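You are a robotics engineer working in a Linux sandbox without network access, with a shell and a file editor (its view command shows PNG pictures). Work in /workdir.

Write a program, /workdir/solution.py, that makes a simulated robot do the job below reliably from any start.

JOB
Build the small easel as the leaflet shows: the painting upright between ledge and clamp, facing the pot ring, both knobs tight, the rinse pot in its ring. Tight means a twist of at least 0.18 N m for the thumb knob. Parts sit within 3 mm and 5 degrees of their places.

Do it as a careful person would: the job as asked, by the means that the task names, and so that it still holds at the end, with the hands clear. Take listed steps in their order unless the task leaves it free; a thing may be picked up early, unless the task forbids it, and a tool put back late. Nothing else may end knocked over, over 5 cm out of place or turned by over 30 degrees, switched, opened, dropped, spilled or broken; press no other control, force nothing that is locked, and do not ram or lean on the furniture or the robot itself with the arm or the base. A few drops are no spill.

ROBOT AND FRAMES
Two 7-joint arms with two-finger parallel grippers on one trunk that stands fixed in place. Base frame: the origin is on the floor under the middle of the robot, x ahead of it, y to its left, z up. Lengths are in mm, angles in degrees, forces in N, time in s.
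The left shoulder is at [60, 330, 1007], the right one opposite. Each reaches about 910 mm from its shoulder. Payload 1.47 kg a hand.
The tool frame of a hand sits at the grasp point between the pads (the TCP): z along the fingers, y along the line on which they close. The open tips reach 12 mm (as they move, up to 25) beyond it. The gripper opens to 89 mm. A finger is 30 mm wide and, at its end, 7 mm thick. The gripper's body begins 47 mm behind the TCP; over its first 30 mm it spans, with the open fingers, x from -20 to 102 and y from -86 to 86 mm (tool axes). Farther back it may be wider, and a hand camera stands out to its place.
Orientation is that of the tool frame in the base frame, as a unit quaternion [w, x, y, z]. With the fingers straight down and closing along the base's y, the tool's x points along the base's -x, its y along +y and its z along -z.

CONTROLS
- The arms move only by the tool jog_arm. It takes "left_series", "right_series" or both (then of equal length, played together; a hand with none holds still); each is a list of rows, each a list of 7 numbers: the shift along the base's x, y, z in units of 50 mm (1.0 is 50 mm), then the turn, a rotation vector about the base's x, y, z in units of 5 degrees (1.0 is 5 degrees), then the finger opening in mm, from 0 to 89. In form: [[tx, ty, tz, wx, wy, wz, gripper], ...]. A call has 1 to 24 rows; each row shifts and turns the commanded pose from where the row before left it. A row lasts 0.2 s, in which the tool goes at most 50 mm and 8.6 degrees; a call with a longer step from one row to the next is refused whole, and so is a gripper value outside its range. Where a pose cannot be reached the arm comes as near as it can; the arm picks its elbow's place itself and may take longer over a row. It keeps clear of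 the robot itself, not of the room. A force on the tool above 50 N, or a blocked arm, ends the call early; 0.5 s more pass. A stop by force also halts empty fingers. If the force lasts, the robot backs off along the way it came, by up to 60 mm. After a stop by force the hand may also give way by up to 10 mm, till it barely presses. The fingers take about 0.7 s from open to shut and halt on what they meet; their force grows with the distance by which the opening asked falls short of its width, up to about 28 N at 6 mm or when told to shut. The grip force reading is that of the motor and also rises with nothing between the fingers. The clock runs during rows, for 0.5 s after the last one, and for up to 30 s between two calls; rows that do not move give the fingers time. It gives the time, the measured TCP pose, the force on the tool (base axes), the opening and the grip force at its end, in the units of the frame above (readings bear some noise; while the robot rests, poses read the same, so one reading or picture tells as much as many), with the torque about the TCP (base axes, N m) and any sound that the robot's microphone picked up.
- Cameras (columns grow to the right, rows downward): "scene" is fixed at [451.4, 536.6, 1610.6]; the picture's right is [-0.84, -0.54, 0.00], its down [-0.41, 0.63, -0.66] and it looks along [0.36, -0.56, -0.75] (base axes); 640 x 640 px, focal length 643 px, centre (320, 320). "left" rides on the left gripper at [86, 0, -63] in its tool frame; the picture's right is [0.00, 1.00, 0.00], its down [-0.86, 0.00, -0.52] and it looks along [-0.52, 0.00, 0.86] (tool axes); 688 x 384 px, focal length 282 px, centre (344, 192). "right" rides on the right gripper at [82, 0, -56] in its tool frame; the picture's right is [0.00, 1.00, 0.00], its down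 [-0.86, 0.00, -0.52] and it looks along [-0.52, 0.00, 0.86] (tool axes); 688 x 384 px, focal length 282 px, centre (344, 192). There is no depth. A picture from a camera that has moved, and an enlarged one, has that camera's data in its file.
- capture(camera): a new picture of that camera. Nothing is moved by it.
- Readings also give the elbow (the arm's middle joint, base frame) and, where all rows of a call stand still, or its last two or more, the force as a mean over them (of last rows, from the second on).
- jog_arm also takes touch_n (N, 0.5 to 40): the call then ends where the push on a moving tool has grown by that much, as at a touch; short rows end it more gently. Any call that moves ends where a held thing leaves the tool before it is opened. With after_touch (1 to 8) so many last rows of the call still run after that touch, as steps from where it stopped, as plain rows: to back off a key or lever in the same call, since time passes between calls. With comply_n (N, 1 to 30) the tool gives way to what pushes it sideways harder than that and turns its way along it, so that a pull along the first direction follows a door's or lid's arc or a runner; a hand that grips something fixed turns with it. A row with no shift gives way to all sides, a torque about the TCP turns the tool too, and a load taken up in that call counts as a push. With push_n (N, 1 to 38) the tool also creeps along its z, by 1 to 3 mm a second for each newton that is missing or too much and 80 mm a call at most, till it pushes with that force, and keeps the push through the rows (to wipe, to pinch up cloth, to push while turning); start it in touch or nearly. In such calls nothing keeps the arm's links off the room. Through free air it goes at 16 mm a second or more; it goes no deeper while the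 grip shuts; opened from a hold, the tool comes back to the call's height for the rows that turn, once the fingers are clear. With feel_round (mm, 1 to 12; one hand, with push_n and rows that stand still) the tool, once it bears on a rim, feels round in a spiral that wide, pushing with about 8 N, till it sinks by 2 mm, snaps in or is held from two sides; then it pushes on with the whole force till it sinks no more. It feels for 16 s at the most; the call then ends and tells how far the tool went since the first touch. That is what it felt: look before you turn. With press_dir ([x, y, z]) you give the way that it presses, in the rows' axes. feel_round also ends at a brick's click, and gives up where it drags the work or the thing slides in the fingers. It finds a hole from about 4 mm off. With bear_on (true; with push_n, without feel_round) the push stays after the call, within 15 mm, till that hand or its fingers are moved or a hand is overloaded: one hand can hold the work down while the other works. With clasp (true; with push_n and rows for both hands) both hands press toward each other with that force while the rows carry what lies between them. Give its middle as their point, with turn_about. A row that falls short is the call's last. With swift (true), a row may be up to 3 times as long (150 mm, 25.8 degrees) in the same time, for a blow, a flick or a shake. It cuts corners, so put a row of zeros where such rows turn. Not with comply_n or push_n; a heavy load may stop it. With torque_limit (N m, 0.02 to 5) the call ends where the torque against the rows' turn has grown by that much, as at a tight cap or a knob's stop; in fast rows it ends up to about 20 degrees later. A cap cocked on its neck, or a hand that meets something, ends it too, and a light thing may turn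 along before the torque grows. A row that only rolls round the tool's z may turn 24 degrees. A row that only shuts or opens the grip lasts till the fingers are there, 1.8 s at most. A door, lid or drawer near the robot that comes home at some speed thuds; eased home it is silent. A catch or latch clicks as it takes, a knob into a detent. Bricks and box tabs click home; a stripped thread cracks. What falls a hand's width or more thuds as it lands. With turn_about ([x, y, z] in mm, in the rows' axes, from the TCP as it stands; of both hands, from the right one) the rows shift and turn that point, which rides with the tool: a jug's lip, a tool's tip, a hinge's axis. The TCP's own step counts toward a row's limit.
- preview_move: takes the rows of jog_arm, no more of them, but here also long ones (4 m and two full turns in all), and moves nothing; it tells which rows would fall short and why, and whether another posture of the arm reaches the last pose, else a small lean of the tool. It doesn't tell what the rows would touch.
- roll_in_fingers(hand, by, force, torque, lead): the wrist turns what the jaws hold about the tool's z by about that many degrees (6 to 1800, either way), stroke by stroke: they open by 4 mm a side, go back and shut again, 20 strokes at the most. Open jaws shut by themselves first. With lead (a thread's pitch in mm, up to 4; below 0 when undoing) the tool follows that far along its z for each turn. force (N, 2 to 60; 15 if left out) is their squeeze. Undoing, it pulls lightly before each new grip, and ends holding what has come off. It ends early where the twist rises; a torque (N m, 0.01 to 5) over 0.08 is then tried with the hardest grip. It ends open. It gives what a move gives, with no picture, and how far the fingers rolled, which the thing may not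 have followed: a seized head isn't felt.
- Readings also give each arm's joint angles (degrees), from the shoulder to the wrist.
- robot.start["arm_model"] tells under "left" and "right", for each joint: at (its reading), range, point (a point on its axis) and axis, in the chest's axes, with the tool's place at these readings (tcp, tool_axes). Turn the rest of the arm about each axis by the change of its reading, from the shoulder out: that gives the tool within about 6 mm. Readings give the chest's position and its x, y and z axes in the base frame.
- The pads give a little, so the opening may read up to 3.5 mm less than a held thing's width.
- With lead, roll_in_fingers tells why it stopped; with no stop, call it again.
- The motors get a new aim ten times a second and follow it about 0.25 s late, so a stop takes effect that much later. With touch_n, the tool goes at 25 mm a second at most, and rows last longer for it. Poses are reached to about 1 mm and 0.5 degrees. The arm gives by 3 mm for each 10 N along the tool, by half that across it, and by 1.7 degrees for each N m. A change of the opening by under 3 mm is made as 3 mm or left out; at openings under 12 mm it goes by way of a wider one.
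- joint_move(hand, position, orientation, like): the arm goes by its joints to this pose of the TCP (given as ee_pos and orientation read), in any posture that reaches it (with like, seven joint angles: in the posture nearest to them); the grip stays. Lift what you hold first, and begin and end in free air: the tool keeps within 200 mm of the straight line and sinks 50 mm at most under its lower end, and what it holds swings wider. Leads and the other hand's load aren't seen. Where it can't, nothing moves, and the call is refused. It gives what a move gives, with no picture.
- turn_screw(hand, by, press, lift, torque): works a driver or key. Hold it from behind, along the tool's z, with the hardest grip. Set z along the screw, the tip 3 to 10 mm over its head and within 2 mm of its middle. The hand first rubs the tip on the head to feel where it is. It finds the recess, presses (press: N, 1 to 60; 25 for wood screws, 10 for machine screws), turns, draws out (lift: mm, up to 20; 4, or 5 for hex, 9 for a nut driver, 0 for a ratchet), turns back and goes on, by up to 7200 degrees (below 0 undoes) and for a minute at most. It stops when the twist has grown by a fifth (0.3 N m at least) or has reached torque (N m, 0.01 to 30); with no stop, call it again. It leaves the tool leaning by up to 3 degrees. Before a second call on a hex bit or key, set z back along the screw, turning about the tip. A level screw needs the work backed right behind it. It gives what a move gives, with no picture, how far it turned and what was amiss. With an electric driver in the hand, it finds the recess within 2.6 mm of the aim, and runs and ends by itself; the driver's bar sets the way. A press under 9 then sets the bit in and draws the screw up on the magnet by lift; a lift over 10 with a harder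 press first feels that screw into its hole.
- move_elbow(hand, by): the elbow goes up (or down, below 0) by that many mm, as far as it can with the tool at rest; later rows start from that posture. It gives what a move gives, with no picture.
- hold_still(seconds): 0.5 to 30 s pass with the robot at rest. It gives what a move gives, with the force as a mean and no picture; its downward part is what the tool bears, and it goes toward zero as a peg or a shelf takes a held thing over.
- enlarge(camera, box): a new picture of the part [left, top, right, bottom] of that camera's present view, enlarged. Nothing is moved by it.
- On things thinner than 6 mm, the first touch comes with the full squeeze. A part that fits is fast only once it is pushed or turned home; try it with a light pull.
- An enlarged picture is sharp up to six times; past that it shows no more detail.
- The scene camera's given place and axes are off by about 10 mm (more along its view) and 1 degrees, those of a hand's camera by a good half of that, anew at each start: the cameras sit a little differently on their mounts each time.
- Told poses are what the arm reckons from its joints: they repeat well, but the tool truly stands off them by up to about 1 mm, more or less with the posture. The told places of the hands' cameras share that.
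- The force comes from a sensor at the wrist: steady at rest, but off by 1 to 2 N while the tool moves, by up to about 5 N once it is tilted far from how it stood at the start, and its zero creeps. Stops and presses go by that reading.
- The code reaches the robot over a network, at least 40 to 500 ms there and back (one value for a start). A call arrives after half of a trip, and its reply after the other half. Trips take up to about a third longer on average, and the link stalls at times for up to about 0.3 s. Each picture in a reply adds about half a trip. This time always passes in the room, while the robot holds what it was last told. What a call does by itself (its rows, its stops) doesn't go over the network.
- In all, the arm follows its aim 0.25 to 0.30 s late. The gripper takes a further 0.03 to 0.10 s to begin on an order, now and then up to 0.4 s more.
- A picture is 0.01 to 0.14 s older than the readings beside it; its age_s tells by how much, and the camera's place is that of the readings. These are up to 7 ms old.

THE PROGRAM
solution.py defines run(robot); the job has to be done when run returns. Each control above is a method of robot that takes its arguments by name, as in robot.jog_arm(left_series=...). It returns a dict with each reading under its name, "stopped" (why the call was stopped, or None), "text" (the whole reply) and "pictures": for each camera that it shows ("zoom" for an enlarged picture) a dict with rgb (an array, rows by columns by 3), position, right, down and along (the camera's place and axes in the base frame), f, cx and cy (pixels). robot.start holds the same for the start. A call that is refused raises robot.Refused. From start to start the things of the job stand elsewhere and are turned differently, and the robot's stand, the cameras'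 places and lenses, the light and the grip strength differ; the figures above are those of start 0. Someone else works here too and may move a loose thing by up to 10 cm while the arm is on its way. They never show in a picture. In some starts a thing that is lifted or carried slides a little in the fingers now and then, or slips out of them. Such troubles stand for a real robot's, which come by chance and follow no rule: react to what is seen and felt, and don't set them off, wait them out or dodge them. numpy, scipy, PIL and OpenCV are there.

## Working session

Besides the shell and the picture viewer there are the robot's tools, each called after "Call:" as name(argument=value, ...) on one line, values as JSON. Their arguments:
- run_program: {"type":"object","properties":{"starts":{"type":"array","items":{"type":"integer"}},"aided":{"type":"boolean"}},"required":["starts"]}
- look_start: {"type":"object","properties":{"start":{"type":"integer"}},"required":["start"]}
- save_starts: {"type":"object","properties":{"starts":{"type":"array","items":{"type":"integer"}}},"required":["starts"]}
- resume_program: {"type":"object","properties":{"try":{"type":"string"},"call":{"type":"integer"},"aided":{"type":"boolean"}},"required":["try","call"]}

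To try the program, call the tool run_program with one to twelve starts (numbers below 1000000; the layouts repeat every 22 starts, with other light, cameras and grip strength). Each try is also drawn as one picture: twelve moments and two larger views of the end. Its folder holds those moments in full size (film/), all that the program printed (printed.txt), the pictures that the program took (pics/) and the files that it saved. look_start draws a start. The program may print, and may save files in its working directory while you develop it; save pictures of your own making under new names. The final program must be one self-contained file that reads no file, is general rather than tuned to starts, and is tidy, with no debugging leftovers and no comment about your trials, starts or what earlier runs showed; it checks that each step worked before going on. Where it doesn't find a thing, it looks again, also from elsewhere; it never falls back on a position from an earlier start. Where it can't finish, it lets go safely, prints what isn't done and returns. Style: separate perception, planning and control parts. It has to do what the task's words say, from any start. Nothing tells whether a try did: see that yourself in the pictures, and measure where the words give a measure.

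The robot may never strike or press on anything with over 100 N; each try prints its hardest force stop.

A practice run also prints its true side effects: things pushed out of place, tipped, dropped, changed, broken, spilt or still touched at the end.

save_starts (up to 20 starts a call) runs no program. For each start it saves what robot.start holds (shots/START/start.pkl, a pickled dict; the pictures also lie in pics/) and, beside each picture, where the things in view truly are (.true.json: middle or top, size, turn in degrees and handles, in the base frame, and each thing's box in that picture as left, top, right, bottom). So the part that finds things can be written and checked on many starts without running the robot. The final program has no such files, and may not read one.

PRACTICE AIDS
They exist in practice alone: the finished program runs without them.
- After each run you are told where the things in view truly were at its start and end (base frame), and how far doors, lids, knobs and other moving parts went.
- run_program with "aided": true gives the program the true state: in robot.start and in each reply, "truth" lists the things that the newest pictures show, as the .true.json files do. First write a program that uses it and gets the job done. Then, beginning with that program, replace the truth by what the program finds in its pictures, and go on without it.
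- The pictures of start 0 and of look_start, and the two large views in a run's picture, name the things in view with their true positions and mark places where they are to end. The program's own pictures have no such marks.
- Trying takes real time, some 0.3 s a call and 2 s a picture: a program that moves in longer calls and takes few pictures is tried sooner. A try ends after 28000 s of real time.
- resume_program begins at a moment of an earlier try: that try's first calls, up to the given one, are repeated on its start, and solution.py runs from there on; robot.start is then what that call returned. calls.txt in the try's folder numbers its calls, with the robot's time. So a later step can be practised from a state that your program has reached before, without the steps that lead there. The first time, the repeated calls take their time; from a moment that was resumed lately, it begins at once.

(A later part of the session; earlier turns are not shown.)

```bash
cd /workdir/runs; for s in 96 98 100 102; do echo "=== $s"; grep -E "^(#>|!!|END|# before_pick (ledge|clamp)|# before_placing (ledge|clamp)|# after_placing \w+ (ledge|clamp))" 039_start$s/log.txt | cut -c1-230 | uniq; done
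```

```text
=== 96
#> flip ledge [4, 5] ('left', array([541.3,  72.2, 850. ]), np.float64(2.4), 52)
# before_pick ledge [735.6 146.  750.1] err [0.6 1.  0.1] yaw 4.9/5.0 tilt 0.2/0 cpu 1.0
#> flip ledge [np.int64(3)] None
!! Trouble: forgotten on purpose 
#> found ledge [553.   79.6 850.2] err [0.  0.6 0.2] yaw -98.4/80.0 tilt 89.8/90 rest 4 propped False
#> truth canvas ledge [553.0, 79.0, 850.0] tilt 90;
# before_pick ledge [552.6  79.6 850.2] err [-0.4  0.6  0.2] yaw -85.1/80.0 tilt 89.8/90 cpu 3.1
# before_placing ledge [ 578.9  -32.8 1048.9] err [-0.1  0.2 -0.1] yaw 25.1/25.0 tilt 10.4/10 | bas:0.94/260 mas:0.86/279 mas:0.86/248 spa:0.90/81 spa:0.83/140 led:0.92/194 cpu 0.6
# after_placing True ledge [596.8 -71.1 830.8] err [-0.2  0.9 -1.2] yaw 25.2/25.0 tilt 10.9/10 | bas:0.89/334 mas:0.93/144 mas:0.85/218 spa:0.64/43 spa:0.60/34 led:0.94/342 | 0  cpu 0.2
#> flip clamp [4, 5] ('right', array([604.3, 142. , 820. ]), np.float64(3.9), 51)
# before_pick clamp [ 740.9 -355.2  749.7] err [ 0.9 -0.2 -0.3] yaw -14.5/-15.0 tilt 0.1/0 cpu 0.7
#> flip clamp [np.int64(1)] ('left', array([576.5, 114.1, 760. ]), np.float64(3.1), 51)
# before_pick clamp [592.8 140.4 819.8] err [-0.2  0.4 -0.2] yaw -89.2/36.0 tilt 90.0/90 cpu 1.9
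!! Trouble: forgotten on purpose 
#> found clamp [572.8 120.5 749.8] err [-0.2  0.5 -0.2] yaw 37.4/37.0 tilt 0.1/180 rest 1 propped False
#> truth canvas clamp [573.0, 120.0, 750.0] tilt 180;
# before_pick clamp [572.2 120.  749.6] err [-0.8  0.  -0.4] yaw 37.4/37.0 tilt 0.1/180 cpu 1.9
!! Trouble: the clamp could not be gripped 
# before_pick clamp [633.4  87.1 749.6] err [-0.6  0.1 -0.4] yaw 38.6/39.0 tilt 0.0/180 cpu 5.6
!! Trouble: the clamp lies elsewhere 
# before_pick clamp [633.1  86.9 749.4] err [-0.9 -0.1 -0.6] yaw 38.6/39.0 tilt 0.1/180 cpu 2.4
# before_pick clamp [532.6 200.1 820. ] err [0.6 0.1 0. ] yaw -130.0/41.0 tilt 90.0/90 cpu 1.7
# before_placing clamp [ 577.7  -32.5 1049.7] err [-0.3  0.5 -0.3] yaw 24.8/25.0 tilt 10.9/11 | bas:0.74/145 pai:0.79/162 mas:0.85/178 mas:0.96/172 spa:0.86/14 spa:0.85/11 led:0.91/150 cla:0.98/251 cpu 0.7
# after_placing True clamp [585.4 -46.3 965.9] err [ 0.4  0.7 -0.1] yaw 25.2/25.0 tilt 11.9/12 | bas:0.83/111 pai:0.67/100 mas:0.94/228 mas:0.83/173 spa:0.99/15 spa:1.00/11 led:0.97/142 cla:0.98/301 | 0 pai[ 1.   1.1  0.1 -0.   0.
!! The easel is built. 
END t=743 cpu 465 mem 467
=== 98
#> flip ledge [4, 5] ('left', array([581.9, 131.5, 850. ]), np.float64(2.8), 52)
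# before_pick ledge [793.  146.8 750.4] err [ 1.  -0.2  0.4] yaw 5.3/5.0 tilt 0.1/0 cpu 0.9
!! Trouble: the ledge slipped out of the left hand 
#> found ledge [791.5 149.3 750.5] err [0.5 0.3 0.5] yaw 3.6/4.0 tilt 0.1/0 rest 0 propped False
#> truth canvas ledge [791.0, 149.0, 750.0] tilt 0;
# before_pick ledge [791.2 149.2 750.2] err [0.2 0.2 0.2] yaw 3.5/4.0 tilt 0.1/0 cpu 1.1
# before_placing ledge [ 582.1  -25.5 1049.3] err [ 0.1 -0.5 -0.7] yaw 20.0/20.0 tilt 10.7/11 | bas:0.94/385 mas:0.85/266 mas:0.92/186 spa:0.91/103 spa:0.98/150 led:0.90/477 cpu 0.9
# after_placing True ledge [596.9 -65.1 831.2] err [ 0.9 -1.1 -0.8] yaw 19.7/20.0 tilt 10.9/10 | bas:0.92/350 mas:0.89/222 mas:0.94/70 spa:1.00/9 spa:0.22/9 led:0.93/327 | 0  cpu 0.2
#> flip clamp [4, 5] ('right', array([624.3, 161.9, 820. ]), np.float64(4.1), 51)
# before_pick clamp [ 653.2 -347.2  749.2] err [ 0.2 -0.2 -0.8] yaw -11.8/-12.0 tilt 0.0/0 cpu 0.9
#> flip clamp [np.int64(1)] ('left', array([559.4, 279.5, 760. ]), np.float64(3.6), 51)
# before_pick clamp [612.  159.8 819.9] err [ 1.  -0.2 -0.1] yaw 139.3/36.0 tilt 90.0/90 cpu 2.7
!! Trouble: forgotten on purpose 
#> found clamp [551.9 281.  750.1] err [0.9 0.  0.1] yaw 86.0/86.0 tilt 0.1/180 rest 1 propped False
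#> truth canvas clamp [551.0, 281.0, 750.0] tilt 180;
# before_pick clamp [552.2 280.5 750.3] err [ 1.2 -0.5  0.3] yaw 86.0/86.0 tilt 0.1/180 cpu 1.7
# before_pick clamp [572.3 100.  820. ] err [0.3 0.  0. ] yaw 121.8/-146.0 tilt 90.0/90 cpu 1.9
# before_placing clamp [ 582.3  -25.4 1049.6] err [ 0.3 -0.4 -0.4] yaw 20.1/20.0 tilt 11.0/11 | bas:0.97/161 pai:0.92/218 mas:0.91/122 mas:0.94/120 spa:0.44/28 spa:0.00/0 led:0.93/158 cla:0.96/227 cpu 0.7
# after_placing True clamp [588.1 -40.4 966.1] err [ 0.1 -0.4  0.1] yaw 19.8/20.0 tilt 19.8/19 | bas:0.95/158 pai:0.93/124 mas:0.87/195 mas:0.90/192 spa:0.46/28 spa:0.00/0 led:0.94/158 cla:0.93/337 | 0 pai[-0.9  0.9 -0.   1.1 -0.1
!! The easel is built. 
END t=638 cpu 185 mem 441
=== 100
#> flip ledge [4, 5] ('left', array([539.5,  95.8, 850. ]), np.float64(2.5), 52)
# before_pick ledge [746.9 146.4 750.4] err [-0.1  1.4  0.4] yaw 2.7/3.0 tilt 0.1/0 cpu 0.9
#> flip ledge [np.int64(3)] None
!! Trouble: forgotten on purpose 
#> found ledge [550.9 100.6 850.2] err [-0.1  1.6  0.2] yaw -105.6/60.0 tilt 89.9/90 rest 4 propped False
#> truth canvas ledge [551.0, 99.0, 850.0] tilt 90;
# before_pick ledge [550.6 100.2 850.2] err [-0.4  1.2  0.2] yaw -136.3/60.0 tilt 89.9/90 cpu 2.8
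# before_placing ledge [ 579.4  -25.4 1050.6] err [ 0.4  0.6 -0.4] yaw 25.0/24.0 tilt 10.9/11 | bas:0.98/164 mas:0.88/286 mas:0.92/279 spa:0.94/99 spa:0.93/82 led:0.87/212 cpu 0.6
# after_placing True ledge [595.9 -65.  830.9] err [-0.1  1.  -1.1] yaw 24.9/24.0 tilt 10.9/10 | bas:0.92/276 mas:0.87/229 mas:0.99/81 spa:0.11/13 spa:0.34/24 led:0.92/276 | 0  cpu 0.2
#> flip clamp [4, 5] ('right', array([678. , 109.1, 820. ]), np.float64(2.4), 51)
# before_pick clamp [ 629.1 -346.8  749.5] err [ 0.1  1.2 -0.5] yaw -0.5/0.0 tilt 0.1/0 cpu 0.7
#> flip clamp [np.int64(3)] ('left', array([561.7, 237.7, 757.8]), np.float64(3.2), 20)
# before_pick clamp [671.6 120.2 820. ] err [-0.4  1.2 -0. ] yaw -6.7/-34.0 tilt 90.0/90 cpu 2.3
!! Trouble: forgotten on purpose 
#> found clamp [552.3 240.9 765.6] err [-0.7  0.9  0.6] yaw 76.6/77.0 tilt 90.0/90 rest 3 propped False
#> truth canvas clamp [553.0, 240.0, 765.0] tilt 90;
# before_pick clamp [552.1 239.9 765.6] err [-0.9 -0.1  0.6] yaw 76.6/77.0 tilt 89.9/90 cpu 1.9
# before_pick clamp [531.  159.4 819.8] err [ 0.   1.4 -0.2] yaw -2.8/58.0 tilt 90.0/90 cpu 2.1
# before_placing clamp [ 572.6  -29.8 1047.4] err [-0.4  0.2  0.4] yaw 24.3/24.0 tilt 11.2/11 | bas:0.95/140 pai:0.84/216 mas:0.96/135 mas:0.93/167 spa:0.23/31 spa:0.00/0 led:0.93/136 cla:0.94/266 cpu 0.6
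# before_placing clamp [ 581.2  -25.5 1049.4] err [0.2 0.5 0.4] yaw 25.0/25.0 tilt 10.5/11 | bas:0.93/141 pai:0.84/216 mas:0.97/135 mas:0.97/159 spa:0.20/31 spa:0.00/0 led:0.92/138 cla:0.93/268 cpu 0.7
# after_placing True clamp [587.6 -40.5 966.4] err [ 0.6  0.5 -0.6] yaw 24.8/25.0 tilt 17.6/17 | bas:0.96/179 pai:0.94/120 mas:0.88/198 mas:0.93/148 spa:0.25/31 spa:0.00/0 led:0.93/141 cla:0.91/357 | 0 pai[ 0.5  0.4 -0.   0.8 -0.8
!! The easel is built. 
END t=766 cpu 446 mem 453
=== 102
#> flip ledge [4, 5] ('left', array([539.5,  95.8, 850. ]), np.float64(2.2), 52)
# before_pick ledge [656.8 126.5 750.8] err [-0.2 -0.5  0.8] yaw -0.6/-1.0 tilt 0.3/0 cpu 1.0
#> flip ledge [np.int64(1)] ('left', array([791.1,  92.1, 761. ]), np.float64(3.4), 52)
# before_pick ledge [551.5  97.9 849.9] err [ 0.5 -0.1 -0.1] yaw 94.4/62.0 tilt 90.0/90 cpu 2.9
!! Trouble: forgotten on purpose 
#> found ledge [792.8  99.  750.9] err [ 0.8 -1.   3.9] yaw 173.8/-6.0 tilt 0.1/172 rest 0 propped False
#> truth canvas ledge [792.0, 100.0, 747.0] tilt 172;
!! Trouble: the ledge cannot be reached 
# before_pick ledge [792.2  98.4 751. ] err [ 0.2 -1.6  4. ] yaw 173.9/-6.0 tilt 0.1/172 cpu 1.0
# before_pick ledge [573.1 178.3 750.4] err [1.1 0.3 3.4] yaw -70.7/109.0 tilt 0.0/172 cpu 1.0
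# before_pick ledge [571.9 282.4 750.4] err [-2.1  3.4  3.4] yaw 87.1/-93.0 tilt 0.1/172 cpu 1.1
# before_placing ledge [ 576.   -40.4 1051.5] err [1.  1.6 4.5] yaw 23.8/-156.0 tilt 10.2/162 | bas:0.90/286 mas:0.89/273 mas:0.92/230 spa:0.95/66 spa:0.91/177 led:0.58/340 cpu 0.8
# before_placing ledge [579.4 -55.1 978. ] err [-1.6  0.9  6. ] yaw 27.4/-152.0 tilt 16.6/162 | bas:0.93/351 mas:0.80/181 mas:0.37/205 spa:0.97/67 spa:0.86/177 led:0.64/328 cpu 0.8
# after_placing True ledge [595.3 -78.5 832.2] err [-0.7 -0.5  7.2] yaw 24.6/-155.0 tilt 10.5/170 | bas:0.92/322 mas:0.45/235 mas:0.96/82 spa:0.00/1 spa:0.75/30 led:0.65/306 | 0  cpu 0.2
#> flip clamp [4, 5] ('right', array([638.9,  89.6, 820. ]), np.float64(2.7), 51)
# before_pick clamp [ 629.2 -341.7  749.2] err [-0.8  0.3 -0.8] yaw -0.4/0.0 tilt 0.3/0 cpu 0.8
#> flip clamp [np.int64(1)] None
!! Trouble: forgotten on purpose 
#> found clamp [630.6 100.4 819.8] err [-0.4  0.4 -0.2] yaw 11.1/-29.0 tilt 90.0/90 rest 4 propped False
#> truth canvas clamp [631.0, 100.0, 820.0] tilt 90;
# before_pick clamp [630.9 100.3 819.8] err [-0.1  0.3 -0.2] yaw 64.2/-29.0 tilt 90.0/90 cpu 2.2
# before_placing clamp [ 577.6  -39.2 1049.7] err [-0.4  0.8  1.7] yaw 24.6/24.0 tilt 10.6/11 | bas:0.86/352 pai:0.91/212 mas:0.90/167 mas:0.91/160 spa:0.50/22 spa:0.92/12 led:0.79/236 cla:0.97/314 cpu 0.7
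# after_placing True clamp [584.1 -52.9 967.2] err [0.1 1.1 1.2] yaw 24.6/25.0 tilt 18.1/19 | bas:0.91/284 pai:0.87/118 mas:0.86/233 mas:0.92/229 spa:0.63/26 spa:0.83/15 led:0.79/230 cla:0.96/346 | 0 pai[ 0.4 -1.4 -0.  -0.6 -0.   
!! The easel is built. 
END t=781 cpu 324 mem 465
```

View /workdir/runs/039_start102/film.png

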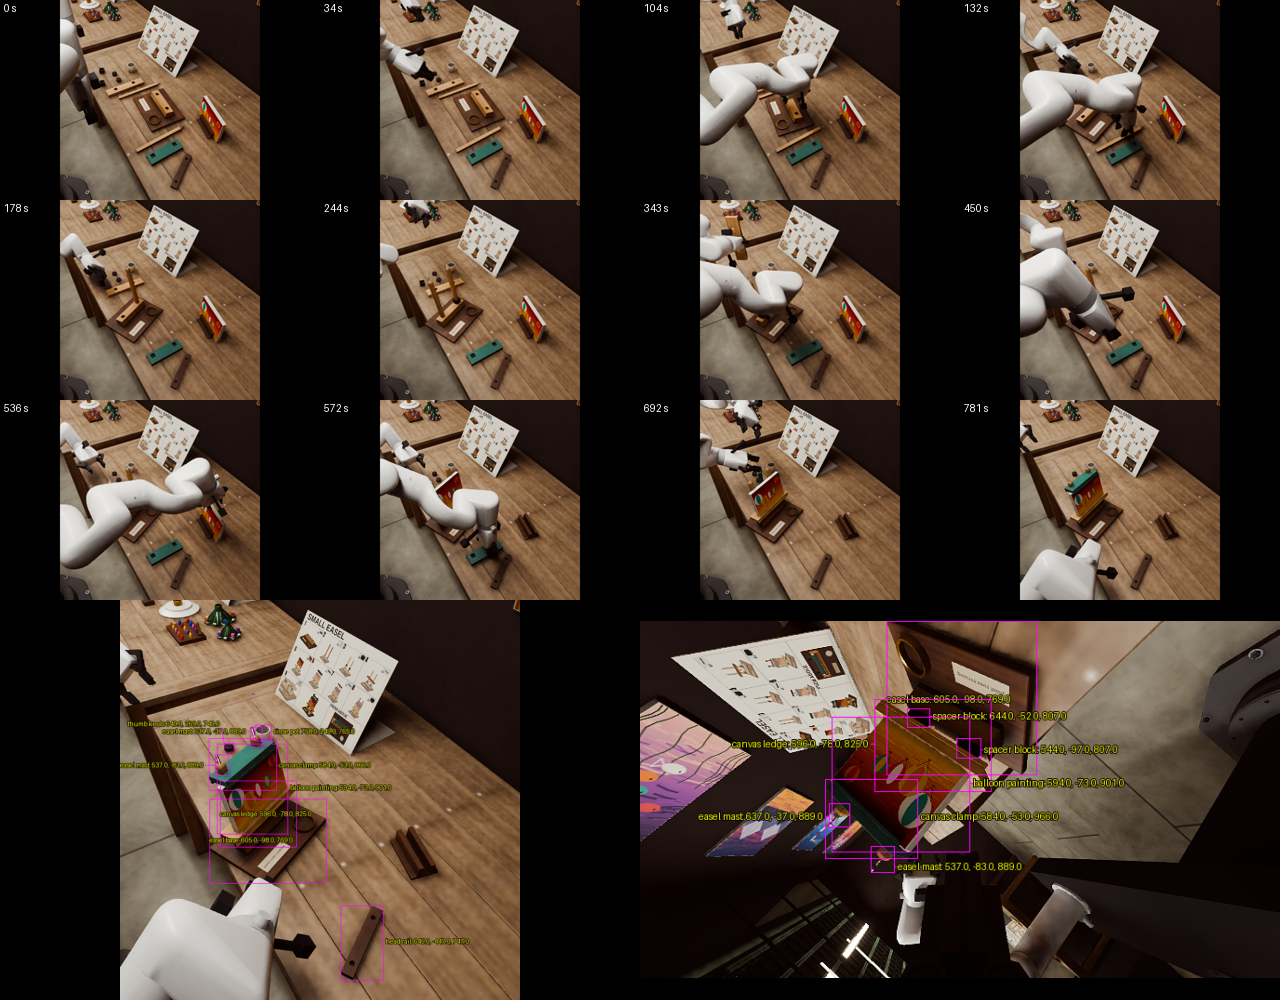

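```bash
cd /workdir/dev; ls; cat src/10_parts.py
```

```text
build.sh
chk.py
dbg.py
e1.py
e2.py
e3.py
e4.py
ed.py
f1.py
f2.py
fake.py
final_036.py
g1.py
g2.py
h0.py
k0.py
k1.py
lib0.py
m1.py
m2.py
m3.py
mount0.npy
mount0b.npy
o_drop.py
o_drop2.py
o_flip.py
o_survey.py
o_tow.py
off.py
p1.py
p2.py
p3.py
rp.py
s1.py
sheet.py
sol.py
src
src_014
src_018
src_019
src_021
src_022
src_023
src_024
src_025
src_029
src_030
src_030b
src_033
src_035
src_038
src_039
st.pkl
t1.py
t10.py
t11.py
t12.py
t13.py
t14.py
t15.py
t16.py
t17.py
t2.py
t20.py
t21.py
t22.py
t23.py
t24.py
t25.py
t26.py
t27.py
t28.py
t29.py
t3.py
t30.py
t31.py
t32.py
t33.py
t34.py
t35.py
t36.py
t37.py
t38.py
t39.py
t4.py
t40.py
t41.py
t42.py
t43.py
t44.py
t45.py
t46.py
t47.py
t48.py
t49.py
t5.py
t50.py
t51.py
t52.py
t53.py
t54.py
t55.py
t55h.py
t56.py
t57.py
t58.py
t59.py
t6.py
t60.py
t61.py
t7.py
t8.py
t9.py
v1.py
v10.py
v2.py
v3.py
v4.py
v5.py
v6.py
v7.py
v8.py
v9.py
vis0.py
x1.py
x2.py
x3.py
x4.py
x5.py
# ======================================================================================
# Part models
# ======================================================================================
TABLE_Z = 740.
MAST_X = 55.            # the masts stand this far to either side of the easel's middle
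MAST_WOOD, MAST_TIP = 239., 261.                # from a mast's foot to its shoulder and stud's tip
HEIGHTS = dict(spacer=34., ledge=60., painting=74., clamp=198., rail=239., knob=253.)   # likewise
BRIDGES = ("ledge", "clamp")                    # these slide down both masts at once
MAST_FRAME = shift(0, 23, 54) @ turn(X, -10)    # top of the socket block; z along the masts
MAST_PLAY = .9          # a mast sags back by this angle in its socket
RING = shift(70, -56, 16)                       # floor of the pot ring
RING_GRIPS = [(axis, 57, [apply(RING, (0, 0, 8))]) for axis in (X, Y)]      # to drag the base by
BLOCK_END_GRIPS = [(MAST_FRAME[:3, 1], 40, [apply(MAST_FRAME, (-72, 0, z)) for z in (-8, -13)])]
STAND_FOOT = 8.         # the painting stands this high above the table
LEAFLET_LEAN = 30.
# Lit faces against the table's colour: mean and spread of log brightness, red/green, blue/green.
PAINTS = dict(table=((-.03, 0, 0), (.22, .07, .11)), light=((.25, -.03, .04), (.13, .06, .09)),
              dark=((-.75, .27, -.2), (.33, .1, .17)), black=((-1.2, .06, .12), (.5, .11, .12)),
              green=((-.6, -.9, .17), (.3, .28, .12)), white=((.3, -.17, .25), (.33, .08, .12)),
              red=((-1.2, 1.5, -.3), (.7, .6, .5)), linen=((-.4, -.08, .15), (.5, .1, .14)),
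              brass=((0, -.05, -.4), (.5, .12, .7)))
UPRIGHT_PAINTS = ("red", "linen")       # the painting's front and back; they are seen in the shade


class Shape:
    """A rigid part in its own frame: boxes that bound it, and samples of its edges and faces.

    An edge sample is a row of: point, tangent, the normals of the two faces that meet there, and
    for the outline of a drum its signed radius. A face sample is: point, normal, paint.
    """

    def __init__(self):
        self.boxes = []         # bound the part
        self.solids = []        # lie within it, and so hide its own edges
        self.edges = np.zeros((0, 13))
        self.skin = np.zeros((0, 7))
        self.grips = []         # closing axis, width, points that the pads may be set on
        self.edge_grips = []    # further ones, only for righting it
        self.same = [np.eye(4)]     # turns that leave the part as it is

    @property
    def round(self):
        return len(self.same) > 8

    def add_edge(self, a, b, n1, n2, spacing=6., radius=0.):
        a, b = np.asarray(a, float), np.asarray(b, float)
        n = int(np.clip(norm(b - a) / spacing, 2, 24))
        points = a + np.outer((np.arange(n) + 1) / (n + 1), b - a)
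        rest = np.tile(np.r_[unit(b - a), unit(n1), unit(n2), radius], (n, 1))
        self.edges = np.vstack([self.edges, np.c_[points, rest]])

    def add_skin(self, points, normal, paint):
        rows = [np.r_[point, normal, list(PAINTS).index(paint)] for point in points]
        self.skin = np.vstack([self.skin, rows])

    def add_box(self, lo, hi, paint, T=np.eye(4), spacing=6., skip=lambda middle: False):
        self.boxes.append(box(lo, hi, T))
        self.solids.append(self.boxes[-1])
        ends = np.array([lo, hi], float)
        for k, i, j in ((0, 1, 2), (1, 2, 0), (2, 0, 1)):
            for si, sj in itertools.product((0, 1), repeat=2):
                a = ends.copy()
                a[:, i], a[:, j] = ends[si, i], ends[sj, j]
                if not skip(a.mean(0)):
                    self.add_edge(*apply(T, a), T[:3, i] * (2 * si - 1), T[:3, j] * (2 * sj - 1),
                                  spacing)
        counts = np.round((ends[1] - ends[0]) / (5 * spacing)).astype(int)
        for k, side in itertools.product(range(3), (0, 1)):
            spans = [np.linspace(a, b, 2 * n + 1)[1::2] for a, b, n in zip(*ends, counts)]
            spans[k] = [ends[side, k]]
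            if paint and all(len(span) for span in spans):
                self.add_skin(apply(T, list(itertools.product(*spans))), T[:3, k] * (2 * side - 1),
                              paint)

    def add_rectangle(self, middle, width, depth, up=1, T=np.eye(4), spacing=3.5):
        """The rim of a hole, or a label, in a face that looks up or down."""
        corners = apply(T, np.add(middle, np.array(
            [[-1, -1, 0], [1, -1, 0], [1, 1, 0], [-1, 1, 0]]) * [width / 2, depth / 2, 0]))
        for k in range(4):
            self.add_edge(corners[k - 1], corners[k], T[:3, 2] * up, T[:3, 2] * up, spacing)

    def add_circle(self, middle, radius, up=1, outer=False, n=24):
        for angle in np.arange(n) * 360 / n:
            d = heading(angle)
            row = np.r_[middle + radius * d, np.cross(Z, d), Z * up, d if outer else Z * up, 0]
            self.edges = np.vstack([self.edges, row])

    def add_drum(self, radius, bottom, top, paint, rims=(-1, 1), spacing=3.):
        self.boxes.append(box((-radius, -radius, bottom), (radius, radius, top)))
        self.solids.append(box(*np.array([[-1, -1, 0], [1, 1, 0]]) * radius * .7
                               + [Z * bottom, Z * top]))
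        for side in (-1, 1):
            self.add_edge(Z * bottom, Z * top, 0 * Z, 0 * Z, spacing, side * radius)
            if side in rims:
                self.add_circle(Z * (top if side > 0 else bottom), radius, side, True,
                                int(np.clip(2 * radius, 8, 32)))
        for d in [heading(angle) for angle in range(0, 360, 45)] if paint else []:
            self.add_skin([radius * d + Z * (bottom + top) / 2], d, paint)

    def finish(self, *turns):
        """Completes the shape; the turns are the ways it lies on a table, the usual one first."""
        corners = np.concatenate([corners_of(*b) for b in self.boxes])
        self.middle = (corners.min(0) + corners.max(0)) / 2
        self.radius = norm(corners - self.middle, axis=1).max()
        self.rests = []
        for T in (turns or (np.eye(4),)):
            middle = apply(T, self.middle)
            self.rests.append(shift(-middle[0], -middle[1], -apply(T, corners)[:, 2].min()) @ T)
        self.balls = fill_with_balls(self.boxes)
        return self

    def rest_like(self, T):
        """The number of the way of lying that is nearest to the pose T."""
        return int(np.argmax([max((T @ S)[2, :3] @ rest[2, :3] for S in self.same)
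                              for rest in self.rests]))


def flat(T):
    """The pose on the table that is nearest to T."""
    return shift(*T[:2, 3], TABLE_Z) @ turn(Z, yaw_of(T[:, 0]))


def spins(n):
    return [turn(Z, 360 * k / n) for k in range(n)]


def base_shape():
    s = Shape()
    s.add_box((-119.6, -92.1, 0), (119.6, 92.1, 15), None, spacing=10, skip=lambda m: m[2] < 10)
    s.add_box((-85, -20, -33), (85, 20, 0), "light", MAST_FRAME, skip=lambda m: m[2] < -30)
    for side in (-1, 1):
        s.add_rectangle((side * MAST_X, 0, 0), 16.5, 16.5, T=MAST_FRAME)
    s.add_rectangle((-50, -56, 16.3), 90.5, 30.5, spacing=6)
    for radius in (25.6, 29):
        s.add_circle(apply(RING, (0, 0, 12)), radius)
    s.boxes.append(box((-29, -29, 0), (29, 29, 12), RING))
    s.add_skin([(x, y, 16) for x in (-107, -55, 15, 108) for y in (-82, -22, 80)], Z, "dark")
    s.add_skin([(x, -47, 16) for x in (-80, -60, -40, -20)], Z, "white")
    s.grips = [(MAST_FRAME[:3, 1], 40, [apply(MAST_FRAME, (x, 0, -12)) for x in (0, -25, 25)])]
    return s.finish()


def stud_shape(s):
    s.add_drum(2.9, MAST_WOOD, MAST_TIP, None, rims=(1,), spacing=1.5)
    return s


def mast_shape():
    s = Shape()
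    s.add_box((-8, -8, 6), (8, 8, MAST_WOOD - 6), "light", spacing=5,
              skip=lambda m: abs(m[2] - MAST_WOOD / 2) > 9)
    for T in spins(4):
        side, beside = T[:3, 0], T[:3, 1]
        for z, up in ((0, -1), (MAST_WOOD, 1)):
            end, slope = 6 * side + z * Z, side + Z * up / 3
            s.add_edge(end - 6 * beside, end + 6 * beside, Z * up, slope, spacing=2)
            s.add_edge(end + 6 * beside, end + 2 * side + 8 * beside - 6 * up * Z,
                       slope, beside + Z * up / 3)
    s.solids.append(box((-6, -6, 0), (6, 6, MAST_WOOD)))
    s.boxes = [box((-8, -8, 0), (8, 8, MAST_WOOD))]
    stud_shape(s)
    s.grips = [(axis, 16, [Z * z for z in (130, 110, 90, 150)]) for axis in (X, Y)]
    s.same = spins(4)
    return s.finish(turn(Y, 90))


def spacer_shape():
    s = Shape()
    s.add_box((-13.9, -13.9, 0), (13.9, 13.9, 26), "black", spacing=3)
    s.add_rectangle((0, 0, 26), 17.6, 17.6)
    s.add_rectangle((0, 0, 0), 17.6, 17.6, -1)
    s.grips = [(axis, 28, [Z * 13]) for axis in (X, Y)]
    s.same = spins(4) + [T @ shift(z=26) @ turn(X, 180) for T in spins(4)]
    return s.finish(np.eye(4), turn(X, 90))


def ledge_shape():
    s = Shape()
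    s.add_box((-110, -34, 0), (110, 18, 14), "light", skip=lambda m: m[1] < -33 and m[2] > 13)
    s.add_box((-110, -34, 14), (110, -29.5, 21), None, skip=lambda m: m[2] < 15)
    for side, (z, up) in itertools.product((-1, 1), ((0, -1), (14, 1))):
        s.add_rectangle((side * MAST_X, 0, z), 18, 18, up, spacing=2.5)
    s.grips = [(Y, 52, [np.array([x, -8, 7]) for x in (0, -40, 40, -80, 80, -92, 92)])]
    s.edge_grips = [(Z, 14, [np.array([x, 4, 7]) for x in (0, -25, 25)]),
                    (Z, 21, [np.array([x, -24, 10.5]) for x in (0, -25, 25)])]
    return s.finish(np.eye(4), turn(X, 180), turn(X, 90), turn(X, -90), turn(Y, 90), turn(Y, -90))


def clamp_shape():
    s = Shape()
    s.add_box((-80, -32.7, 0), (80, 17.8, 20), "green", skip=lambda m: m[2] < 1 and abs(m[0]) > 70)
    for side in (-1, 1):
        s.add_rectangle((side * MAST_X, 0, 20), 18, 18, spacing=2.5)
        s.add_rectangle((side * MAST_X, 0, 6), 18, 18, -1, spacing=2.5)
        s.add_edge((side * 80, -28.7, 6), (side * 80, 13.8, 6), X * side, -Z)
    for y, side in ((-28.7, 1), (13.8, -1)):
        s.add_edge((-80, y, 0), (80, y, 0), Y * side, -Z)
    s.solids = [box((-80, -32.7, 6), (80, 17.8, 20)), box((-80, -32.7, 0), (80, -28.7, 6)),
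                box((-80, 13.8, 0), (80, 17.8, 6))]
    s.grips = [(Y, 51, [np.array([x, -7.5, 12]) for x in (0, -20, 20)])]
    s.edge_grips = [(Z, 20, [np.array([x, y, 10]) for x in (0, -20, 20) for y in (-20, 5)])]
    return s.finish(np.eye(4), turn(X, 180), turn(X, 90), turn(X, -90), turn(Y, 90), turn(Y, -90))


def rail_shape():
    s = Shape()
    s.add_box((-80, -13, 0), (80, 13, 14), "dark", spacing=5)
    for side, (z, up) in itertools.product((-1, 1), ((0, -1), (14, 1))):
        s.add_circle(np.array([side * MAST_X, 0, z]), 5, up, n=10)
    points = [np.array([x, 0, 7]) for x in (0, -20, 20)]
    s.grips = [(Y, 26, points), (Z, 14, points)]
    s.same = spins(2) + [T @ shift(z=14) @ turn(X, 180) for T in spins(2)]
    return s.finish(np.eye(4), turn(X, 90))


def painting_shape(thickness=17.):
    s, half = Shape(), thickness / 2
    s.add_box((-90, -half, 0), (90, half, 130), None)
    s.add_skin([(x, 0, 130) for x in range(-80, 81, 20)], Z, "white")
    for side in (-1, 1):
        s.add_skin([(side * 90, 0, z) for z in (30, 70, 110)], X * side, "white")
    for side, paint in ((-1, "red"), (1, "linen")):
        s.add_skin([(x, side * half, z) for x in range(-45, 46, 18) for z in (114, 124)], Y * side, paint)
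    s.grips = [(Y, 17, [np.array([x, 0, 118]) for x in (0, -25, 25, -50, 50, -72, 72)])]
    return s.finish(np.eye(4), turn(X, -90), turn(X, 90))


def stand_shape():
    s = Shape()
    s.add_box((-60, -35, 0), (60, 35, 8), "dark")
    for side in (-1, 1):
        s.add_box((-60, min(side * 9.5, side * 21), 8), (60, max(side * 9.5, side * 21), 40), "dark",
                  skip=lambda m: m[2] < 9)
    s.same = spins(2)
    return s.finish()


def knob_shape():
    s = Shape()
    s.add_drum(14.4, 5, 18, "black")
    s.add_drum(9, 0, 5, None, rims=(-1,))
    s.add_circle(0 * Z, 3, -1, n=6)
    round_about = np.array([heading(angle) for angle in range(0, 360, 45)])
    s.add_skin(np.vstack([10 * round_about, 5 * round_about[::2]]) + Z * 18, Z, "black")
    s.add_skin(12 * round_about + Z * 5, -Z, "black")
    s.add_skin(6 * round_about[::2], -Z, "brass")
    s.grips = [(heading(a), 29, [Z * 12]) for a in np.arange(0, 180, 22.5)]
    s.same = spins(16)
    return s.finish(np.eye(4), turn(X, 180), turn(X, 90))


def pot_shape():
    s = Shape()
    s.add_drum(23.5, 2, 50, "white", spacing=5)
    s.boxes = [box((-23.5, -23.5, 0), (23.5, 23.5, 50))]
    s.add_circle(Z * 50, 20.5)
    round_about = np.array([heading(angle) for angle in range(0, 360, 30)])
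    s.add_skin(np.vstack([22 * round_about, 15 * round_about[::2]]) + Z * 50, Z, "white")
    s.add_skin(15 * round_about, -Z, "white")
    s.grips = [(heading(a), 47, [Z * 36]) for a in np.arange(0, 180, 22.5)]
    s.same = spins(16)
    return s.finish(np.eye(4), turn(X, 180), turn(X, 90))


def leaflet_shape():
    s = Shape()
    board = turn(X, -LEAFLET_LEAN)
    s.add_box((-210, 0, 0), (210, 2, 302), None, board, spacing=15, skip=lambda m: m[1] > .5)
    s.add_skin(apply(board, [(x, 0, z) for x in range(-180, 181, 45) for z in (30, 130, 230, 280)]),
               -board[:3, 1], "white")
    s.boxes.append(box((-210, 0, 70), (210, 40, 302), board))
    return s.finish()


SHAPES = dict(base=base_shape(), mast=mast_shape(), spacer=spacer_shape(), ledge=ledge_shape(),
              painting=painting_shape(), stand=stand_shape(), clamp=clamp_shape(),
              rail=rail_shape(), knob=knob_shape(), pot=pot_shape(), leaflet=leaflet_shape())
SQUEEZED_PAINTING = painting_shape(11.)     # the canvas gives in the grip
STUD = stud_shape(Shape())
END_FOR_END = shift(z=MAST_WOOD) @ turn(X, 180)     # turns a mast round
KIT = (["clamp", "ledge", "painting"], ["mast", "mast", "rail", "pot"],
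       ["spacer", "spacer", "knob", "knob"])    # from the easiest to find to the hardest


class Thing:
    """One part and where it is believed to be."""

    def __init__(self, kind, T, shape=None):
        self.kind, self.shape, self.T = kind, shape or SHAPES[kind], T
        self.place = None       # the number of its seat, once it is mounted

    @property
    def mounted(self):
        return self.place is not None

    @property
    def middle(self):
        return apply(self.T, self.shape.middle)

    @property
    def propped(self):
        """Whether it lies on other things rather than flat on the table or in its stand."""
        k = self.shape.rest_like(self.T)
        floor = TABLE_Z + STAND_FOOT * (self.kind == "painting" and k == 0)
        return self.middle[2] - apply(self.shape.rests[k], self.shape.middle)[2] > floor + 3.5

    def boxes(self, T=None):
        T = self.T if T is None else T
        return [(T @ B, half) for B, half in self.shape.boxes]


def as_one(thing, things, eyes):
    """A thing whose shape takes in all of the things, as far as most of the eyes see them."""
    s = Shape()
    for other in things:
        T, part = inv(thing.T) @ other.T, other.shape
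        edges, R = part.edges[part.edges[:, 12] == 0], T[:3, :3].T
        directions = (edges[:, 3:12].reshape(-1, 3) @ R).reshape(-1, 9)
        s.edges = np.vstack([s.edges, np.c_[apply(T, edges[:, :3]), directions, edges[:, 12]]])
        skin = np.c_[apply(T, part.skin[:, :3]), part.skin[:, 3:6] @ R, part.skin[:, 6]]
        s.skin = np.vstack([s.skin, skin])
        s.boxes += other.boxes(T)
        s.solids += [(T @ B, half) for B, half in part.solids]
    s.edges, s.skin = (
        rows[np.mean([hidden(rows[:, :3], eye, s.solids) for eye in apply(inv(thing.T), eyes)], 0) < .5]
        for rows in (s.edges, s.skin))
    return Thing(thing.kind, thing.T, s.finish())
```

```bash
cd /workdir/dev; cat t61.py; cat rp.py; cat build.sh; ls ../runs | tail -30
```

```text
# replays the near search after each drop of a run, against the truth noted in the log
from rp import *
import re
for run in sys.argv[1:]:
    rec=load(run); lines=open(f'/workdir/runs/{run}/log.txt').read().split('\n')
    for n,name,args,st in rec[1]:
        if name!='find_missing' or not args or args[0][1] is None: continue
        j,R,a=at(rec,name,n); W,e=j.world,j.eyes; near=a[0]
        if not W.missing(): continue
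        k=next(i for i,l in enumerate(lines) if l.startswith('== find_missing') and ' call %d '%n in l); truth=next(l for l in lines[k:] if l.startswith('#> truth'))
        def move(*a):
            m=R.n
            while rec[0][R.n+1][0]=='joint_move': j.control.call('joint_move')
            return rec[0][R.n+1][0]=='capture' and rec[0][R.n+1][1]['camera']==a[0]
        e.move_to_see=move
        try: vs=e.look_about(near)
        except AssertionError as x: print(run,n,'differs',x); continue
        spots=grid(np.maximum(near[:2]-200,TABLE_AREA[0]),np.maximum(near[:2],TABLE_AREA[0])+200); t=time.process_time()
        kind=W.missing()[0][0]; fs=finds(vs,kind,spots,W.things,ANY_WAY); t=time.process_time()-t
        tr=[(np.array(eval(c)),int(x)) for c,x in re.findall(r'(\[.*?\]) tilt (\d+)',truth)]
        tr=[x for x in tr if all(norm(x[0]-o.middle)>8 for o in W.all(kind))]
        print(run,n,kind,len(vs),'cpu %.1f'%t,tr,' | '.join('w%.2f q%.2f s%.2f d%.0f t%.0f'%(*f[:3],min([norm(f.thing.middle-c) for c,_ in tr] or [999]),np.degrees(np.arccos(f.thing.T[2,2]))) for f in fs[:3]),flush=True)
        if len(sys.argv)==2 and kind=='clamp':
            for f in finds(vs,kind,spots,W.things,USUAL_WAY): print('   usual','w%.2f q%.2f s%.2f'%f[:3],f.thing.middle,f.thing.T[:3,2].round(2).tolist())
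            st2=[x for x in rec[1] if x[1]=='before_pick' and x[0]>n][0][3]; T=[T for k,T,p in st2['things'] if k=='clamp'][0]
            f=judge(vs,on_table(Thing('clamp',T),4,4),W.solids()); print('   true','w%.2f q%.2f s%.2f'%f[:3],f.thing.middle,f.thing.T[:3,2].round(2).tolist(),[overlap(f.thing,o) for o in W.things])
            print(apply(inv(W.one('base').T),corners_of(*f.thing.boxes()[0])))
            montage([draw(v,[fs[0].thing]) for v in vs]+[draw(v,[f.thing]) for v in vs],3,'/tmp/a.png',384)
# replay of recorded tries
import sys,glob,pickle,numpy as np,cv2,time
sys.path.insert(0,'/workdir/dev')
exec(open('/workdir/dev/sol.py').read()+open('/workdir/dev/dbg.py').read())
def load(run):
    d=glob.glob(f'/workdir/runs/{run}')[0]; f=open(d+'/rec.pkl','rb'); calls={}; states=[]
    while True:
        try: x=pickle.load(f)
        except Exception: break
        if x[0]=='call': calls[x[1]]=x[2:]
        else: states.append(x[1:])
    files=sorted(glob.glob(d+'/pics/*.png')); later=[p for p in files if not p.split('/')[-1].startswith('000')]
    need=[(n,c) for n in sorted(calls) if n>min(calls) for c in calls[n][2]['pictures']]
    later=later[-len(need):] if len(later)>len(need) and min(calls)>0 else later
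    paths=dict(zip(need,later)); paths.update({(0,c):f'{d}/pics/000_{c}.png' for c in('scene','left','right')})
    return calls,states,paths
class Replay:
    class Refused(Exception): pass
    def __init__(s,rec,n): s.calls,_,s.paths=rec; s.n=n; s.truth=[]; s.start=s.reply(n) if n==0 else s.calls[n][2]
    def reply(s,n):
        r=dict(s.calls[n][2]); r['pictures']={c:{**p,'rgb':cv2.imread(s.paths[n,c])[...,::-1]} for c,p in r['pictures'].items()}
        if r['pictures'] and r.get('truth'): s.truth=[(n,t) for t in flat_truth(r['truth'])]+[(k,t) for k,t in s.truth if k>n-3]
        return r
    def __getattr__(s,name):
        def call(**k):
            s.n+=1; assert s.calls[s.n][0]==name,(s.n,s.calls[s.n][0],name); return s.reply(s.n)
        return call
def at(rec,name,n):
    """job, robot and arguments at the entry of a recorded method"""
    n,_,args,st=min((x for x in rec[1] if x[1]==name),key=lambda x:abs(x[0]-n))
    R=Replay(rec,n); j=job_from(pickle.loads(pickle.dumps(st)),R)
    return j,R,[j.world.arms[v] if k=='arm' else j.world.things[v] if k=='thing' else [j.world.things[i] for i in v] if k=='things' else v for k,v in args]
def spy(j):
    views=[]; w,c=j.eyes.whole,j.eyes.close_up
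    def keep(f):
        def g(*a):
            v=f(*a)
            if v not in views: views.append(v)
            return v
        return g
    j.eyes.whole,j.eyes.close_up=keep(w),keep(c); return views
def draw(v,things,scale=1):
    im=cv2.resize(v.rgb.astype(np.uint8),None,fx=scale,fy=scale,interpolation=cv2.INTER_CUBIC)
    for t in things:
        scr=[b for o in things if o is not t for b in solids_of(o.shape,o.T)]
        seen=in_sight(v,t.shape,t.T,scr)
        for u in v.project(outline(t.shape.edges[seen],t.T,v.T[:3,3])[0])[0]:
            u=(u+.5)*scale; cv2.circle(im,(int(u[0]),int(u[1])),1,(0,255,0),-1)
    return im
def montage(ims,n,path,size=None):
    if size: ims=[cv2.resize(i,(int(i.shape[1]*size/i.shape[0]),size),interpolation=cv2.INTER_AREA) for i in ims]
    rows=[np.hstack([np.pad(i,((0,max(x.shape[0] for x in ims[k:k+n])-i.shape[0]),(0,0),(0,0))) for i in ims[k:k+n]]) for k in range(0,len(ims),n)]
    W=max(r.shape[1] for r in rows); cv2.imwrite(path,np.vstack([np.pad(r,((0,0),(0,W-r.shape[1]),(0,0))) for r in rows])[...,::-1])
def pics(rec,ns,path='/tmp/a.png',n=3,size=384): montage([cv2.imread(p)[...,::-1] for (k,c),p in rec[2].items() if k in ns],n,path,size)
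def save_state(rec,name,n,path='/workdir/dev/st.pkl'):
    n,_,args,st=min((x for x in rec[1] if x[1]==name),key=lambda x:abs(x[0]-n)); pickle.dump((n,st),open(path,'wb')); return n
#!/bin/bash
# usage: build.sh [extra files appended]  -> ../solution.py and ./sol.py (importable, no extras)
cd /workdir/dev; cat src/*.py > sol.py; cat src/*.py "$@" > ../solution.py; python3 -m py_compile ../solution.py && wc -l ../solution.py
035_start86
035_start93
036_start100
036_start101
036_start102
036_start95
036_start96
036_start97
036_start98
036_start99
037_start103
037_start104
037_start105
037_start106
037_start107
037_start108
037_start109
037_start110
038_start101
038_start103
038_start105
038_start108
038_start110
038_start95
038_start97
038_start99
039_start100
039_start102
039_start96
039_start98
```

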